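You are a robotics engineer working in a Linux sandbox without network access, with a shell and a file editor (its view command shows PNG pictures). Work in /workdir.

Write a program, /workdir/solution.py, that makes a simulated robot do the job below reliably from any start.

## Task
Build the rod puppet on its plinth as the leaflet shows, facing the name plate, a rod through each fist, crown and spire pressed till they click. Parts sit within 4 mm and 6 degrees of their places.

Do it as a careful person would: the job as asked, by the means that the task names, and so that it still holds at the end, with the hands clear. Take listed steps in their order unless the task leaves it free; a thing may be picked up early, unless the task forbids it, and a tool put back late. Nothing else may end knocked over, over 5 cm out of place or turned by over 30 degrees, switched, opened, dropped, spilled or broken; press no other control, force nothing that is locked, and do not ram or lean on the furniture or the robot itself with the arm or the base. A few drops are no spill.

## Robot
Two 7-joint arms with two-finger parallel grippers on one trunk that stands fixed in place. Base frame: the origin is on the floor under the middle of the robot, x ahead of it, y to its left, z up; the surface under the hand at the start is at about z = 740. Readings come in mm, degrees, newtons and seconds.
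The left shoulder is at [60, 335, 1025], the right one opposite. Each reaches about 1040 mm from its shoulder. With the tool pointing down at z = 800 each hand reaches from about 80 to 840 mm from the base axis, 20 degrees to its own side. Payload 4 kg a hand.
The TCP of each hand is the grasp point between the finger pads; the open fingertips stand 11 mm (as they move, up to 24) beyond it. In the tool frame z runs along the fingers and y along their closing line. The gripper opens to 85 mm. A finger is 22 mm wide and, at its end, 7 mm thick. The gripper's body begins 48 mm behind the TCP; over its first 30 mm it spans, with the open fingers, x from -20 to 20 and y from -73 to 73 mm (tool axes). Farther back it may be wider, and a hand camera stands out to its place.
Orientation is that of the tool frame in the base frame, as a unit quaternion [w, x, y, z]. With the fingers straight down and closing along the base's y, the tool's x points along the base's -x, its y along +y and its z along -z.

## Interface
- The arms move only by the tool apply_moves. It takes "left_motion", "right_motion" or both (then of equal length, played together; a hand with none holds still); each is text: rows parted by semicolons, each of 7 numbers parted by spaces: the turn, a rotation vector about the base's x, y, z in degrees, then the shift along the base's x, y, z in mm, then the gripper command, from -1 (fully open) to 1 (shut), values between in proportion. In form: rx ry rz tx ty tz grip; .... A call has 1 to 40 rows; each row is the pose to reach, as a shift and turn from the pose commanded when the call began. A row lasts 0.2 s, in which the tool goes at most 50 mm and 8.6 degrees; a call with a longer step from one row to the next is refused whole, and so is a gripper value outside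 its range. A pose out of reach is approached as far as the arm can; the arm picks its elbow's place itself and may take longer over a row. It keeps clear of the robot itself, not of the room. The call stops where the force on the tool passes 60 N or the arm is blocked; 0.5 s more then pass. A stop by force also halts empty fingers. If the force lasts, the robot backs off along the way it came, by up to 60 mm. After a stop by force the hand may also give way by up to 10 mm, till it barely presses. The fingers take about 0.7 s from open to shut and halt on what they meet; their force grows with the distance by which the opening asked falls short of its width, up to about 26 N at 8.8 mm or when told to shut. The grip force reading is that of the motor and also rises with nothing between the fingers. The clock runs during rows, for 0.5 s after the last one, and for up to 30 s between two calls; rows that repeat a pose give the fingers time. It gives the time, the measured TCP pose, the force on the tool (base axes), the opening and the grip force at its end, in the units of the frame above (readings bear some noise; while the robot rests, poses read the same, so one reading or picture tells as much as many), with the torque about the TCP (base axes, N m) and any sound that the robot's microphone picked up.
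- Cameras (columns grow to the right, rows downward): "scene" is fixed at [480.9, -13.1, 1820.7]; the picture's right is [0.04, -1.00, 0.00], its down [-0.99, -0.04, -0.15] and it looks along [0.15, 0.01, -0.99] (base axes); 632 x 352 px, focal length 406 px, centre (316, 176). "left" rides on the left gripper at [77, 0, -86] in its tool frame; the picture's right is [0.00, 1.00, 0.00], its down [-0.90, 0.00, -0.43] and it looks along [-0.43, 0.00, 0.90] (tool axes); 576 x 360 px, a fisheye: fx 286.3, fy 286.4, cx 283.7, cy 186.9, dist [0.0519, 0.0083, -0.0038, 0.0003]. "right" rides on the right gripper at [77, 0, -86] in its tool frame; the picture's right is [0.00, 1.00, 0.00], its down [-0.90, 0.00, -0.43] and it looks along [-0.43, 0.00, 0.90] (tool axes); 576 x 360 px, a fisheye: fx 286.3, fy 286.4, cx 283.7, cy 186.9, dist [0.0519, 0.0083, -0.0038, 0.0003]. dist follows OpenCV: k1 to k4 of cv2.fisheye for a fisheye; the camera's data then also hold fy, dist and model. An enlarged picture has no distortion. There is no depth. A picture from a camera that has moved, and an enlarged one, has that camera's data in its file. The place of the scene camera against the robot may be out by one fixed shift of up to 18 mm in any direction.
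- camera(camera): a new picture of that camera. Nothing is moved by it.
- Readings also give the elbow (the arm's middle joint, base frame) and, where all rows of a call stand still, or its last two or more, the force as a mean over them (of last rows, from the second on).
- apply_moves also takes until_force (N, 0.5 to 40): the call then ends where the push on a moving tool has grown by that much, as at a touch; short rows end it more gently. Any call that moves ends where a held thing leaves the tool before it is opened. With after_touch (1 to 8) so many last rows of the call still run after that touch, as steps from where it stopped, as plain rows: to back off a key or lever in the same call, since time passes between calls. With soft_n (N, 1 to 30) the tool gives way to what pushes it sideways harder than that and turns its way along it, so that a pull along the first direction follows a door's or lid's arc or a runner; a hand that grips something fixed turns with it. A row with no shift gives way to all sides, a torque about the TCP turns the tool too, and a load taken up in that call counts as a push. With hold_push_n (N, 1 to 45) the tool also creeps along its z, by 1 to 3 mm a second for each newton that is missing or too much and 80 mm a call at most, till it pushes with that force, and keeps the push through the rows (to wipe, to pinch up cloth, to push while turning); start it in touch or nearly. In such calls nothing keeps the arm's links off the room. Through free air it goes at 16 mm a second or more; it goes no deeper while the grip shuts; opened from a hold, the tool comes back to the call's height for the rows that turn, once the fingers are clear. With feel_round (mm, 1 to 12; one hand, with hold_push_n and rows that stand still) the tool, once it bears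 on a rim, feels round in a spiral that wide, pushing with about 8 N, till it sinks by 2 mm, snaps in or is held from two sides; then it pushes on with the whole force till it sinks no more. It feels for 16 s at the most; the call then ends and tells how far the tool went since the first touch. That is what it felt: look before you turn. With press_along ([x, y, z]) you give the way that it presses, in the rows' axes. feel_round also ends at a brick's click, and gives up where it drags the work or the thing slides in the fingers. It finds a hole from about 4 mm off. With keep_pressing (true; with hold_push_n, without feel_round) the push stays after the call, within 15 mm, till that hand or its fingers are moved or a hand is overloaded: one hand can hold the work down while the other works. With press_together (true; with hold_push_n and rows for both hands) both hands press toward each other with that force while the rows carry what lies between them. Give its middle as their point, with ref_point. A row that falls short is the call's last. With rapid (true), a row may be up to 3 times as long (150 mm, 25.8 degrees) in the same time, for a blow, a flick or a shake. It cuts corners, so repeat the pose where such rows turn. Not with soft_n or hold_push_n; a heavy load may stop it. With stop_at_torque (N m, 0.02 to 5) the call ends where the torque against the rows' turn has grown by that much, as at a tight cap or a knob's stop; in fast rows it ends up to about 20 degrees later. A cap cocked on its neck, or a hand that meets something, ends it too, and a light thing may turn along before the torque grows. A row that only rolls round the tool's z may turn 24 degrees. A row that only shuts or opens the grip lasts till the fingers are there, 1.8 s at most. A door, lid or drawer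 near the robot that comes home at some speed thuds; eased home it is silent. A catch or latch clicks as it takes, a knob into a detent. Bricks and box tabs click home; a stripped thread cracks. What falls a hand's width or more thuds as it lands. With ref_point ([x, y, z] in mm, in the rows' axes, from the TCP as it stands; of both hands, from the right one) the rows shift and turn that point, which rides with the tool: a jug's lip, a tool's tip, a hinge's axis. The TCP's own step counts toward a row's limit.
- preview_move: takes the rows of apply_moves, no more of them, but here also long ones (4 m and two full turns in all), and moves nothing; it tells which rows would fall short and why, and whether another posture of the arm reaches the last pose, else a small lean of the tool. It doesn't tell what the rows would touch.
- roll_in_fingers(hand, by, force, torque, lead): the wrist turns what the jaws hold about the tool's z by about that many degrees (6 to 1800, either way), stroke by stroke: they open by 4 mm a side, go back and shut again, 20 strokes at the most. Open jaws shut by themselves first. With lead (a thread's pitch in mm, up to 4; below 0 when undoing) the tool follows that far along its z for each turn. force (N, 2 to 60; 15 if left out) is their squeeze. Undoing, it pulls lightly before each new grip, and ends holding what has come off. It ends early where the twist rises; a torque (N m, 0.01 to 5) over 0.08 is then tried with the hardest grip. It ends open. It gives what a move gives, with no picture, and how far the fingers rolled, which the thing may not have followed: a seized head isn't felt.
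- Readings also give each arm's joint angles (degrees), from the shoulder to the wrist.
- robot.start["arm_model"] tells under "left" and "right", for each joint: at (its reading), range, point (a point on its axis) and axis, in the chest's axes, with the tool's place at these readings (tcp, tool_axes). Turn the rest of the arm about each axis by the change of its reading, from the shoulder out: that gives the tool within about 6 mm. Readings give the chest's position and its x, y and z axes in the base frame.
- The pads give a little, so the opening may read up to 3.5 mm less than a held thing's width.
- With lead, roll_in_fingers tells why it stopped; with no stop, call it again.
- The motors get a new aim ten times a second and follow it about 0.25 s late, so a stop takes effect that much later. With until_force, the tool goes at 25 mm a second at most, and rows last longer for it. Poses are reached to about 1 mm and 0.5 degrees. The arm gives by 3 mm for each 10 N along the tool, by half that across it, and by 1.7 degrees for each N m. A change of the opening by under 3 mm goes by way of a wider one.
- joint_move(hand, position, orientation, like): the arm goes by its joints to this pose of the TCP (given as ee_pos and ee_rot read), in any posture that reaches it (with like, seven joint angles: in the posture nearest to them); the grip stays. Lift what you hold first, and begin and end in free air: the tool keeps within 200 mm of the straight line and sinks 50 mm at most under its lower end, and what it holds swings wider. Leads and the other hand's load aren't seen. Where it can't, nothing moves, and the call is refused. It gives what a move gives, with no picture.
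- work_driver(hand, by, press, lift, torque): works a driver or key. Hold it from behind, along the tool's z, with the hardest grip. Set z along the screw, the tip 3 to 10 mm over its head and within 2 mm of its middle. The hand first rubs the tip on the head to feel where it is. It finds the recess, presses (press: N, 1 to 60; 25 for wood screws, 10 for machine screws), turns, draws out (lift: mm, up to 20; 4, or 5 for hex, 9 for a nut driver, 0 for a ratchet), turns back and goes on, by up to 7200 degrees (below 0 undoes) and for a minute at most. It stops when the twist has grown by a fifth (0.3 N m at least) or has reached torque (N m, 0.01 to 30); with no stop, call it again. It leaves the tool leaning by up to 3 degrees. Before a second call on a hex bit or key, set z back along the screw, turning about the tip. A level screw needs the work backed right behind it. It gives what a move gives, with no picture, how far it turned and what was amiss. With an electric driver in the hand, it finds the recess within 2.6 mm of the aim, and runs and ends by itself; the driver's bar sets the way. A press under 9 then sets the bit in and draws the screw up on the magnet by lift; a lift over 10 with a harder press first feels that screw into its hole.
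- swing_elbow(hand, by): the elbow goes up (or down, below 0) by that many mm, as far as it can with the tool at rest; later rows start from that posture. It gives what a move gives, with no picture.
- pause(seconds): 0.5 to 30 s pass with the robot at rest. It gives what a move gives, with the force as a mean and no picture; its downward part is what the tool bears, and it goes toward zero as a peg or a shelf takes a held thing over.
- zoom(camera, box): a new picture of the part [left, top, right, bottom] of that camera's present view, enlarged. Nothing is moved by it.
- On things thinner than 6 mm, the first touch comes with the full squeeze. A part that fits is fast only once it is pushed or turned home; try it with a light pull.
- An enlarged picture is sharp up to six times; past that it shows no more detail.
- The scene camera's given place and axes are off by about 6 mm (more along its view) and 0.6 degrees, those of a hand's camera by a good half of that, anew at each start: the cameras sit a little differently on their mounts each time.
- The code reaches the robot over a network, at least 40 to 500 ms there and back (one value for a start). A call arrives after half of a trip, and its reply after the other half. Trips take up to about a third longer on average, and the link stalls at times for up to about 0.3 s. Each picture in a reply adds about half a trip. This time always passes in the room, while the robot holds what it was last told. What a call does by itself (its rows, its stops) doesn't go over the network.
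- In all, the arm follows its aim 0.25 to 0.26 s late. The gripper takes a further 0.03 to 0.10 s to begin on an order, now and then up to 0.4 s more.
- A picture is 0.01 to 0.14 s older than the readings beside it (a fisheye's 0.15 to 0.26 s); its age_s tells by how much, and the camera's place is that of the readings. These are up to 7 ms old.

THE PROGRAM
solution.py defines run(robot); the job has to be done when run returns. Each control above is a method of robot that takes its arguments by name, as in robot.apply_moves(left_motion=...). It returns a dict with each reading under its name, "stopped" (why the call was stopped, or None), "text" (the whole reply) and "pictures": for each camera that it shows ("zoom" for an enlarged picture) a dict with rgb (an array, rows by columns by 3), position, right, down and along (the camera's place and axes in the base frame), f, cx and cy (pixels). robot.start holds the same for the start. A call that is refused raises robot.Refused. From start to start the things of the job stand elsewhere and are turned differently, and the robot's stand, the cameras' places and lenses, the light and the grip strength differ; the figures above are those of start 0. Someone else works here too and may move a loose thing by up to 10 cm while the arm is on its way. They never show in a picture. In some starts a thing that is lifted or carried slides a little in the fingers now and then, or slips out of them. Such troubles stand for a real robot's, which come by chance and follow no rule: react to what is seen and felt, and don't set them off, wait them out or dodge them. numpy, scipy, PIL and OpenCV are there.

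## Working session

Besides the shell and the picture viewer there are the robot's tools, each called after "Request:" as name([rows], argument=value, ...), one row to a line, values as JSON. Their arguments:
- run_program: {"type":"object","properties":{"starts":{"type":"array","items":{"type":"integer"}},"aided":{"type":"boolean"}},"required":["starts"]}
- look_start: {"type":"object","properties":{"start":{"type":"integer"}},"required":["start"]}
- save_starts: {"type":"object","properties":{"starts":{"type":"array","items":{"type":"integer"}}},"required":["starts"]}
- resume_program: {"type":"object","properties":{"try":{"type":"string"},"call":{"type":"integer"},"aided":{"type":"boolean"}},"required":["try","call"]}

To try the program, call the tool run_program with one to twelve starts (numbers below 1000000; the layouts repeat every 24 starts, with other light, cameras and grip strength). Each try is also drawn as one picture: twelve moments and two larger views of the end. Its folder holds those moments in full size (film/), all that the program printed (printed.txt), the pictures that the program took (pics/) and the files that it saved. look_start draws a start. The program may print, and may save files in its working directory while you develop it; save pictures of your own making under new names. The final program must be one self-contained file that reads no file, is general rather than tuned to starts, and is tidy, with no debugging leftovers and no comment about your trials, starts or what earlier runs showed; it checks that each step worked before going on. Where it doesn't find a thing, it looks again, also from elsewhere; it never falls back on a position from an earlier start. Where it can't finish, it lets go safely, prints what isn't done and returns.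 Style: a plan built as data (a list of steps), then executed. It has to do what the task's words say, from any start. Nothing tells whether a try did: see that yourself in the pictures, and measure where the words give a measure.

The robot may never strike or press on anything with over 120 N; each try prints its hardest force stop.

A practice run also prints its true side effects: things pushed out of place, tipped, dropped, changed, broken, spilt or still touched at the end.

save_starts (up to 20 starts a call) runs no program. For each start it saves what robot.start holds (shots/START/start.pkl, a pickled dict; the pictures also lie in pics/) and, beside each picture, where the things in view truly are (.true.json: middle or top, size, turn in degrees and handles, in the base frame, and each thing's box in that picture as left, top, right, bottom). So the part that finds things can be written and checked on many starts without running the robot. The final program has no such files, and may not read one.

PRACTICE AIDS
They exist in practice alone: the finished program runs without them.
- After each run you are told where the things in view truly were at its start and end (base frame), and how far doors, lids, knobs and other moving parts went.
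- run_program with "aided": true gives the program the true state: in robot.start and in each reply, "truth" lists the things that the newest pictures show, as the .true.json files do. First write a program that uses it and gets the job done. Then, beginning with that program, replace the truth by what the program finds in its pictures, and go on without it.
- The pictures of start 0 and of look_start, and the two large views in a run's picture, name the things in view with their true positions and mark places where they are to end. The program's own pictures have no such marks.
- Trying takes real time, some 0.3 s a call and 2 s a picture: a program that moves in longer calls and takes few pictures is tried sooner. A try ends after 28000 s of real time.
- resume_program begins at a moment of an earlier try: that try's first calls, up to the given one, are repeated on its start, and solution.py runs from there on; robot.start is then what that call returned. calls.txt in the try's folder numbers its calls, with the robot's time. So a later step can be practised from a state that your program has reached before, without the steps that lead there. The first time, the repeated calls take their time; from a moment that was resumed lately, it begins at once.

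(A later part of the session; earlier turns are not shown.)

```bash
cd /workdir && ls -la . src dev && wc -l src/*.py
```

```text
.:
total 88
drwxr-xr-x  9 agent agent  4096 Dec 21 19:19 .
drwxr-xr-x 22 root  root   4096 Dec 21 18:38 ..
drwxr-xr-x  2 agent agent  4096 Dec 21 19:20 __pycache__
drwxr-xr-x  2 agent agent  4096 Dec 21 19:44 dev
drwxr-xr-x  2 agent agent  4096 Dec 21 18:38 pics
drwxr-xr-x 26 agent agent  4096 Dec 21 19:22 runs
drwxr-xr-x 26 agent agent  4096 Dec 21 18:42 shots
-rw-r--r--  1 agent agent 48943 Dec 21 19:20 solution.py
drwxr-xr-x  2 agent agent  4096 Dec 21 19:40 src
drwxr-xr-x  3 agent agent  4096 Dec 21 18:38 start0

dev:
total 30220
drwxr-xr-x 2 agent agent     4096 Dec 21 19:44 .
drwxr-xr-x 9 agent agent     4096 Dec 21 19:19 ..
-rw-r--r-- 1 agent agent    61977 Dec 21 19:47 all.py
-rw-r--r-- 1 agent agent     3304 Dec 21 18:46 base.py
-rwxr-xr-x 1 agent agent      149 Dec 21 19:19 build.sh
-rw-r--r-- 1 agent agent     3255 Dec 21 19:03 collect_base.py
-rw-r--r-- 1 agent agent     1936 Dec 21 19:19 collect_survey.py
-rw-r--r-- 1 agent agent 11175670 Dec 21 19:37 colour_feat.pkl
-rw-r--r-- 1 agent agent  7004909 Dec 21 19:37 colour_rows.pkl
-rw-r--r-- 1 agent agent     1737 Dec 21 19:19 common.py
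-rw-r--r-- 1 agent agent      943 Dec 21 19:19 fake.py
-rw-r--r-- 1 agent agent      756 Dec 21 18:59 kin_test.py
-rw-r--r-- 1 agent agent     4524 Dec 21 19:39 lib.py
-rw-r--r-- 1 agent agent  1916889 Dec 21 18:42 m0.png
-rw-r--r-- 1 agent agent  1906812 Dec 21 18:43 m1.png
-rw-r--r-- 1 agent agent      889 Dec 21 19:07 m1.py
-rw-r--r-- 1 agent agent  1942582 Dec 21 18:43 m2.png
-rw-r--r-- 1 agent agent      300 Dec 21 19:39 m2.py
-rw-r--r-- 1 agent agent  1895523 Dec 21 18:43 m3.png
-rw-r--r-- 1 agent agent      946 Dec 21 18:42 mont.py
-rw-r--r-- 1 agent agent      962 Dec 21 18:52 ortho.py
-rw-r--r-- 1 agent agent     1731 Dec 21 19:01 rect.py
-rw-r--r-- 1 agent agent     3208 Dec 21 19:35 refine.py
-rw-r--r-- 1 agent agent      838 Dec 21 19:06 showpart.py
-rw-r--r-- 1 agent agent    27534 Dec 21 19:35 survey_poses.pkl
-rw-r--r-- 1 agent agent  1209450 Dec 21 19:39 t.png
-rw-r--r-- 1 agent agent      972 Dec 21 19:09 t1.py
-rw-r--r-- 1 agent agent  1724470 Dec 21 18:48 t2.png
-rw-r--r-- 1 agent agent      229 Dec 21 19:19 t2.py
-rw-r--r-- 1 agent agent     1080 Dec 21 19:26 t3.py
-rw-r--r-- 1 agent agent     1263 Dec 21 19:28 t4.py
-rw-r--r-- 1 agent agent     1873 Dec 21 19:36 t5.py
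-rw-r--r-- 1 agent agent     1014 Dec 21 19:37 t6.py
-rw-r--r-- 1 agent agent     1273 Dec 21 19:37 t7.py
-rw-r--r-- 1 agent agent      697 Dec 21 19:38 t8.py
-rw-r--r-- 1 agent agent     1970 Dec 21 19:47 t9.py
-rw-r--r-- 1 agent agent   966575 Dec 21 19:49 t_17.png
-rw-r--r-- 1 agent agent   973664 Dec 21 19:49 t_19.png
-rw-r--r-- 1 agent agent      744 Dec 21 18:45 tile.py

src:
total 84
drwxr-xr-x 2 agent agent  4096 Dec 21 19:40 .
drwxr-xr-x 9 agent agent  4096 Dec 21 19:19 ..
-rw-r--r-- 1 agent agent   747 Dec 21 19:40 00_head.py
-rw-r--r-- 1 agent agent  2631 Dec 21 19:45 10_geom.py
-rw-r--r-- 1 agent agent  7791 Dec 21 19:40 20_shapes.py
-rw-r--r-- 1 agent agent  5060 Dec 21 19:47 25_models.py
-rw-r--r-- 1 agent agent  3699 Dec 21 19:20 30_kin.py
-rw-r--r-- 1 agent agent 18812 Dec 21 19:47 40_vision.py
-rw-r--r-- 1 agent agent  8331 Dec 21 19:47 45_search.py
-rw-r--r-- 1 agent agent  3244 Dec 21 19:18 50_room.py
-rw-r--r-- 1 agent agent 11662 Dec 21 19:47 55_hand.py
   20 src/00_head.py
   85 src/10_geom.py
  156 src/20_shapes.py
   82 src/25_models.py
   76 src/30_kin.py
  358 src/40_vision.py
  138 src/45_search.py
   67 src/50_room.py
  224 src/55_hand.py
 1206 total
```

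```bash
cd /workdir && cat src/00_head.py src/10_geom.py src/20_shapes.py src/25_models.py
```

```text
"""Builds the rod puppet on its plinth, in the order of the leaflet.

The job is the list PLAN at the end of this file.  Every step finds its part by fitting a model of
it to pictures of the hand cameras, plans a grasp that is clear and in reach at both ends, lines the
part up under the eyes of both hands, feels it home and checks in new pictures that it sits.

Lengths are in mm, angles in degrees, forces in N.  A pose is a 4 x 4 matrix.
"""
import itertools
import math
from dataclasses import dataclass, field
from functools import cached_property, lru_cache

import cv2
import numpy as np
from scipy import ndimage
from scipy.sparse.csgraph import dijkstra
from scipy.spatial import ConvexHull
from scipy.spatial.transform import Rotation


# ---------------------------------------------------------------------------------------- geometry

X, Y, Z = np.eye(3)
norm = np.linalg.norm


def unit(v):
    v = np.asarray(v, float)
    return v / np.sqrt(np.einsum("...i,...i->...", v, v) + 1e-24)[..., None]


def rot(vector):
    """Rotation matrices of rotation vectors."""
    return Rotation.from_rotvec(vector, degrees=True).as_matrix()


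def rotvec(matrix):
    return Rotation.from_matrix(matrix).as_rotvec(degrees=True)


def pose(position=(0, 0, 0), rotation=np.eye(3)):
    position, rotation = np.asarray(position, float), np.asarray(rotation, float)
    T = np.zeros(np.broadcast_shapes(position.shape[:-1], rotation.shape[:-2]) + (4, 4))
    T[..., :3, :3], T[..., :3, 3], T[..., 3, 3] = rotation, position, 1
    return T


def inv(T):
    back = np.swapaxes(T[..., :3, :3], -1, -2)
    return pose(-(back @ T[..., :3, 3:])[..., 0], back)


def place(T, points):
    """Points of a frame in the outer frame; a stack of poses gives a stack of results."""
    points = np.asarray(points, float)
    shift = T[..., :3, 3] if points.ndim == 1 else T[..., None, :3, 3]
    return points @ np.swapaxes(T[..., :3, :3], -1, -2) + shift


def shifted(T, by):
    return pose(T[..., :3, 3] + by, T[..., :3, :3])


def turned(T, vector, about):
    """The pose turned by a rotation vector about a point."""
    R = rot(vector)
    return pose(about - R @ about, R) @ T


def axes_from(z, y):
    """Rotations with this z axis and a y axis as near to y as can be."""
    z = unit(z)
    x = unit(np.cross(y, z))
    return np.stack([x, np.cross(z, x), z * np.ones_like(x)], -1)


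def swing(a, b):
    """The shortest rotation vector that turns direction a into direction b."""
    across = np.cross(a, b)
    if norm(across) < 1e-9:
        across = 1e-9 * np.cross(a, [0.6, 0.48, 0.64])
    return across / norm(across) * math.degrees(math.atan2(norm(across), np.dot(a, b)))


def angle(a, b):
    return np.degrees(np.arccos(np.clip(np.sum(unit(a) * unit(b), -1), -1, 1)))


def heading(azimuth, elevation=0.0):
    a, e = np.radians(azimuth), np.radians(elevation)
    return np.stack(np.broadcast_arrays(np.cos(e) * np.cos(a), np.cos(e) * np.sin(a), np.sin(e)), -1)


def between(A, B, shares):
    """Poses on the straight way from A to B."""
    shares = np.asarray(shares, float)[:, None]
    turn = rot(shares * rotvec(B[:3, :3] @ A[:3, :3].T))
    return pose(A[:3, 3] + shares * (B[:3, 3] - A[:3, 3]), turn @ A[:3, :3])


def gap(A, B):
    """Distance and angle between two poses."""
    return norm(A[:3, 3] - B[:3, 3]), norm(rotvec(A[:3, :3] @ B[:3, :3].T))


# ------------------------------------------------------------------------------- models of the things

TABLE_Z = 740.0
BLUE, WOOD, RED, GOLD, GREEN, WHITE, BLACK, BROWN, CANE, SEEN = (1 << i for i in range(10))

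_angles = np.linspace(0, 2 * np.pi, 48, endpoint=False)
CIRCLE = np.stack([np.cos(_angles), np.sin(_angles)], 1)
SQUARE = np.array([[1, 1], [-1, 1], [-1, -1], [1, -1.0]])


def stack(section, levels, colour, at=np.eye(4)):
    """A solid of scaled copies of a section.  A level is (z, half width[, half depth]); the colour
    is one for all, or one for each band between levels."""
    levels = np.array([(l[0], l[1], l[-1]) for l in levels], float)
    levels = np.vstack([levels[0] * Z[::-1], levels, levels[-1] * Z[::-1]])
    rings = np.zeros((len(levels), len(section), 3))
    rings[..., :2], rings[..., 2] = section * levels[:, None, 1:], levels[:, :1]
    bands = np.broadcast_to(colour, len(levels) - 3)
    return place(at, rings), np.r_[bands[0], bands, bands[-1]]


def lathe(levels, colour, x=0.0, y=0.0):
    return stack(CIRCLE, levels, colour, pose([x, y, 0]))


def block(x, y, half_x, half_y, bottom, top, colour):
    return stack(SQUARE, [(bottom, half_x, half_y), (top, half_x, half_y)], colour, pose([x, y, 0]))


def limb(a, b, radius_a, radius_b, colour):
    """A tapered rod with round ends."""
    a, b = np.array(a, float), np.array(b, float)
    arc = np.radians([80, 60, 40, 20, 0])
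    levels = [(-radius_a * np.sin(t), radius_a * np.cos(t)) for t in arc]
    levels += [(norm(b - a) + radius_b * np.sin(t), radius_b * np.cos(t)) for t in arc[::-1]]
    return stack(CIRCLE[::2], levels, colour, pose(a, rot(swing(Z, unit(b - a)))))


def drum(bottom, top, radius, fillet):
    """Levels of a cylinder with rounded rims."""
    arc = np.radians([0, 30, 60, 90])
    return ([(bottom + fillet * (1 - np.cos(t)), radius - fillet * (1 - np.sin(t))) for t in arc]
            + [(top - fillet * (1 - np.cos(t)), radius - fillet * (1 - np.sin(t))) for t in arc[::-1]])


def tenon(half_x, half_y, length, colour=WOOD):
    return stack(SQUARE, [(-length, half_x - 1, half_y - 1), (2 - length, half_x, half_y), (1, half_x, half_y)], colour)


def hole(section, x, y, z, half_x, half_y=None, facing=1):
    """The rim of a hole in a level face that looks up (1) or down (-1)."""
    rim = np.c_[section * [half_x, half_y or half_x] + [x, y], np.full(len(section), z)]
    return rim, facing * Z


class Shape:
    """A rigid thing's edges, coloured surface and distance field, in its own frame."""

    def __init__(self, solids, holes=(), cell=1.0):
        self.solids, self.holes, self.cell = solids, holes, cell
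        corners = np.vstack([rings.reshape(-1, 3) for rings, _ in solids])
        self.low, self.high = corners.min(0), corners.max(0)
        self.centre = (self.low + self.high) / 2
        self.radius = norm(corners - self.centre, axis=1).max()
        self.round = all(np.ptp(norm(rings[..., :2], axis=-1), axis=1).max() < 1e-6 and rings.shape[1] > 4
                         for rings, _ in solids)
        self.landmarks = np.outer([self.low[2], self.high[2]], Z) if self.round else corners[::len(corners) // 11]

    @staticmethod
    def _faces(rings):
        after = np.roll(rings, -1, 1)
        return np.cross(after[1:] - rings[:-1], rings[1:] - after[:-1]) / 2

    @cached_property
    def edges(self):
        """Short pieces of edge: middle, run, the normals of both faces, whether it shows as a line
        inside the outline, and its colour."""
        found = []

        def add(a, b, n1, n2, colour, painted):
            a, b, n1, n2 = (np.broadcast_to(v, a.shape).reshape(-1, 3) for v in (a, b, n1, n2))
            bend = np.sum(n1 * n2, 1)
            colour, painted = (np.broadcast_to(v, (np.size(v), len(a) // np.size(v))).ravel()
                               for v in (np.reshape(colour, (-1, 1)), np.reshape(painted, (-1, 1))))
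            keep = ((bend < 0.9999) | painted) & (norm(b - a, axis=1) > 1e-3)
            found.append(np.c_[a, b, n1, n2, (bend < 0.72) | painted, colour][keep])

        for rings, colours in self.solids:
            normals = unit(self._faces(rings))
            add(rings[1:-1], np.roll(rings, -1, 1)[1:-1], normals[:-1], normals[1:],
                colours[:-1] | colours[1:], colours[:-1] & colours[1:] == 0)
            add(rings[:-1], rings[1:], np.roll(normals, 1, 1), normals, colours, False)
        for rim, normal in self.holes:
            add(rim, np.roll(rim, -1, 0), normal, normal, 0, True)
        found = np.vstack(found)
        counts = np.ceil(norm(found[:, 3:6] - found[:, :3], axis=1) / self.cell).astype(int)
        share = np.concatenate([(np.arange(n) + 0.5) for n in counts])[:, None]
        found = np.repeat(found, counts, 0)
        run = (found[:, 3:6] - found[:, :3]) / np.repeat(counts, counts)[:, None]
        return (found[:, :3] + share * run, run, found[:, 6:9], found[:, 9:12],
                found[:, 12] > 0, found[:, 13].astype(int))

    @cached_property
    def _skin(self):
        """Random points, normals and colours, evenly and densely spread over every solid."""
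        rng, rows = np.random.default_rng(0), []
        for rings, colours in self.solids:
            faces = self._faces(rings)
            area = norm(faces, axis=-1)
            picks = rng.choice(area.size, int(area.sum() * 9 / self.cell ** 2), p=area.ravel() / area.sum())
            i, j = np.divmod(picks, area.shape[1])
            k = (j + 1) % area.shape[1]
            w0, w1 = (norm(rings[n, k] - rings[n, j], axis=1) for n in (i, i + 1))
            r, s = rng.random((2, len(i)))
            t = (r * (w0 + w1) / (w0 + np.sqrt(w0 ** 2 + r * (w1 ** 2 - w0 ** 2))))[:, None]
            near, far = ((1 - s[:, None]) * rings[n, j] + s[:, None] * rings[n, k] for n in (i, i + 1))
            rows.append(np.c_[(1 - t) * near + t * far, unit(faces[i, j]), colours[i]])
        return rng.permutation(np.vstack(rows))

    @cached_property
    def _field(self):
        origin = self.low - 12 * self.cell
        size = np.ceil((self.high - origin) / self.cell).astype(int) + 13
        points = self._skin[:, :3]
        cells = tuple(np.rint((points - origin) / self.cell).astype(int).T)
        owner = np.full(size, -1, np.int32)
        owner[cells] = np.arange(len(points))
        nearest = owner[tuple(ndimage.distance_transform_edt(owner < 0, return_distances=False, return_indices=True))]
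        grid = origin + self.cell * np.moveaxis(np.indices(size), 0, -1)
        distance = norm(grid - points[nearest], axis=-1)
        distance[owner >= 0] = 0
        inside = ndimage.binary_erosion(ndimage.binary_fill_holes(owner >= 0), np.ones((3, 3, 3)))
        return origin, np.where(inside, -distance - self.cell, distance).astype(np.float32)

    def distance(self, points):
        """Distance of points from the surface; negative inside."""
        origin, values = self._field
        cells = np.clip(np.rint((points - origin) / self.cell), 0, np.array(values.shape) - 1).astype(int)
        near = values[cells[..., 0], cells[..., 1], cells[..., 2]]
        beyond = norm(points - origin - cells * self.cell, axis=-1)
        return np.where(beyond > self.cell, np.hypot(near, beyond) + 0.3 * np.minimum(near, beyond), near)

    @cached_property
    def surface(self):
        """Points, normals and colours of the outer surface, in random order."""
        skin = self._skin[:20000]
        skin = skin[self.distance(skin[:, :3]) > -0.5]
        return skin[:, :3], skin[:, 3:6], skin[:, 6].astype(int)

    @cached_property
    def cloud(self):
        """Surface points about 4 mm apart."""
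        points = self.surface[0]
        return points[np.unique(np.rint(points / (4 * self.cell)), axis=0, return_index=True)[1]]


# The puppet's frame has its origin on the plinth at the centre hole and its back towards +y.  A part's
# origin is where it rests on the part below: the foot of its bore or the root of its tenon.

SHOULDER, ELBOW, FIST = np.array([28, 0, 54.0]), np.array([44, 0, -30.0]), np.array([0, -50, 0.0])
WING_SLOT = np.array([0, 30, 41.0])
TRAY_HEIGHT = 20.0

PLINTH = Shape([block(0, -14, 98, 66, -30, 0, BROWN), block(0, -80, 28, 0.4, -23.5, -6.5, GOLD | CANE | BLACK)],
               [hole(CIRCLE, 0, 0, 0, 5.4), hole(CIRCLE, 72, -50, 0, 3.5), hole(CIRCLE, -72, -50, 0, 3.5)], cell=2)

CENTRE_ROD = Shape([lathe([(0, 3.4), (3, 4.9), (221, 4.9), (224, 3.4)], CANE)])

HAND_ROD = Shape([lathe([(0, 1.8), (3, 3), (181, 3)], CANE),
                  lathe([(179, 4), (181, 6.5), (196, 6.5), (199, 5), (201, 2)], RED)])

SKIRT = Shape([lathe([(0, 33), (2, 34), (93, 21), (95, 20)], WHITE | WOOD | CANE)],
              [hole(CIRCLE, 0, 0, 95, 5.6), hole(CIRCLE, 0, 0, 0, 5.6, facing=-1)])

BELT = Shape([lathe([(0, 19), (2, 21), (12, 21), (14, 19)], RED)],
             [hole(CIRCLE, 0, 0, 14, 5.6), hole(CIRCLE, 0, 0, 0, 5.6, facing=-1)])

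COLLAR = Shape([lathe([(0, 15), (1.5, 16.4), (8, 16.4), (11, 12)], GOLD)],
               [hole(CIRCLE, 0, 0, 11, 5.6), hole(CIRCLE, 0, 0, 0, 5.6, facing=-1)])

TORSO = Shape([stack(np.sign(CIRCLE) * abs(CIRCLE) ** 0.85,
                     [(0, 17, 13), (10, 17, 13), (18, 19.5, 13.3), (26, 25, 14.2), (34, 32, 15), (42, 37, 15),
                      (48, 38, 14), (52.5, 37.3, 12.8), (54, 36, 11.8)], [GREEN] * 3 + [GREEN | WHITE | GOLD] * 5),
               lathe([(53, 13), (58, 13), (59.5, 12.3), (60, 11)], GREEN | WHITE),
               block(0, 23.5, 9.5, 13.5, 23, WING_SLOT[2], GREEN)],
              [hole(CIRCLE, 0, 0, 60, 5.6), hole(CIRCLE, 0, 0, 0, 5.6, facing=-1), hole(SQUARE, *WING_SLOT, 6.4, 3.2),
               hole(SQUARE, *SHOULDER, 3.4), hole(SQUARE, *SHOULDER * [-1, 1, 1], 3.4)])

_wing_half = np.array([(12, 0), (25, 6), (36, 19), (43, 36), (45, 49), (43.5, 55), (37, 55), (33, 60), (31, 70),
                       (24, 70), (18, 73), (8, 86)], float)
_wing_outline = np.vstack([_wing_half, [0, 92], _wing_half[::-1] * [-1, 1]]) - [0, 40]
WING = Shape([stack(_wing_outline, [(-4, 0.97), (-3.6, 0.99), (-2.6, 1), (2.6, 1), (3.6, 0.99), (4, 0.97)],
                    [GOLD] * 4 + [GOLD | RED | GREEN], pose([0, 0, 40], rot(X * 90))),
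              tenon(6, 2.8, 14)])

HEAD = Shape([lathe([(0, 9), (1, 10), (16, 10)], WHITE),
              stack(CIRCLE, [(11, 5, 6), (14, 10, 12), (22, 14.5, 16), (32, 17.5, 18.5), (42, 18, 19), (52, 16.5, 17),
                             (57, 14.5, 15), (58, 13, 13.5)], [WHITE | BLACK] * 4 + [BLACK] * 3),
              limb([0, -16, 37], [0, -27, 27], 2.5, 2.5, WHITE),
              limb([17, 1, 36], [17, 1, 27], 2.5, 2.5, BLACK | GOLD),
              limb([-17, 1, 36], [-17, 1, 27], 2.5, 2.5, BLACK | GOLD),
              lathe([(57, 4.5), (64, 4.5), (66, 3.2)], WOOD)],
             [hole(CIRCLE, 0, 0, 0, 5.6, facing=-1)])

CROWN = Shape([lathe([(0, 21), (7, 21), (8.5, 19), (14, 19.5), (20, 18), (26, 13), (30, 5)], [GOLD | RED] * 4 + [GOLD] * 2),
               lathe([(29, 3.5), (37, 3.5), (39, 2.3)], WOOD)])

SPIRE = Shape([lathe([(0, 9), (9, 9), (12, 6), (17, 7.3), (23, 3.5), (25, 4.4), (32, 1.1)], RED)])

UPPER_ARM_SHAPE = Shape([limb([0, 0, 4.5], [17, 0, 3], 7.8, 7.5, GREEN),
                         limb([17, 0, 3], [21, 0, -11], 7.5, 6.7, GREEN),
                         stack(CIRCLE, drum(-3, 3, 7.8, 1), GOLD, pose([22.2, 0, -14])),
                         limb([22.5, 0, -17], [28, 0, -38], 6.3, 6, WHITE),
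                         limb([28, 0, -38], [38, 0, -38], 6, 5.7, WHITE),
                         lathe(drum(ELBOW[2] - 16, ELBOW[2], 8.5, 2), WHITE, x=ELBOW[0]),
                         tenon(3, 3, 14)],
                        [hole(SQUARE, *ELBOW, 3.4), hole(SQUARE, *ELBOW - 16 * Z, 3.4, facing=-1)])

FOREARM_SHAPE = Shape([lathe(drum(0, 13, 8, 2), WHITE),
                       limb([0, -2, 6.5], [0, -38, 6.5], 6.4, 5, WHITE),
                       stack(CIRCLE, drum(33, 38.5, 6.4, 1), GOLD, pose([0, 0, 6.5], rot(X * 90))),
                       lathe(drum(1.5, 11.5, 9, 3), WHITE, y=FIST[1]),
                       limb([-4, -60, 7], [4, -60, 7], 3, 3, WHITE),
                       tenon(3, 3, 14)],
                      [hole(CIRCLE, *FIST + 11.5 * Z, 5.2)])

# Each tray with the homes of the parts that it holds.

BODY_TRAY = Shape([block(0, 0, 115, 70, 0, TRAY_HEIGHT, WOOD), lathe([(19, 13), (62, 13)], WOOD, 85, 42)], cell=2)

LIMB_TRAY = Shape([block(0, 0, 115, 85, 0, TRAY_HEIGHT, WOOD),
                   *(lathe([(19, 10), (59, 10)], WOOD, x, 62) for x in (-85, -20)),
                   *(block(x, 0, 7, 7, 19, 37.5, WOOD) for x in (-85, -25)),
                   *(block(38, y, 7, 7, 19, 72, WOOD) for y in (45, -35))], cell=1.5)

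LEAFLET = Shape([stack(SQUARE, [(0, 210, 2), (297, 210, 2)], WHITE, pose([0, 0, 6], rot(X * -30))),
                 block(0, 100, 210, 100, 0, 5, WHITE)], cell=5)
```

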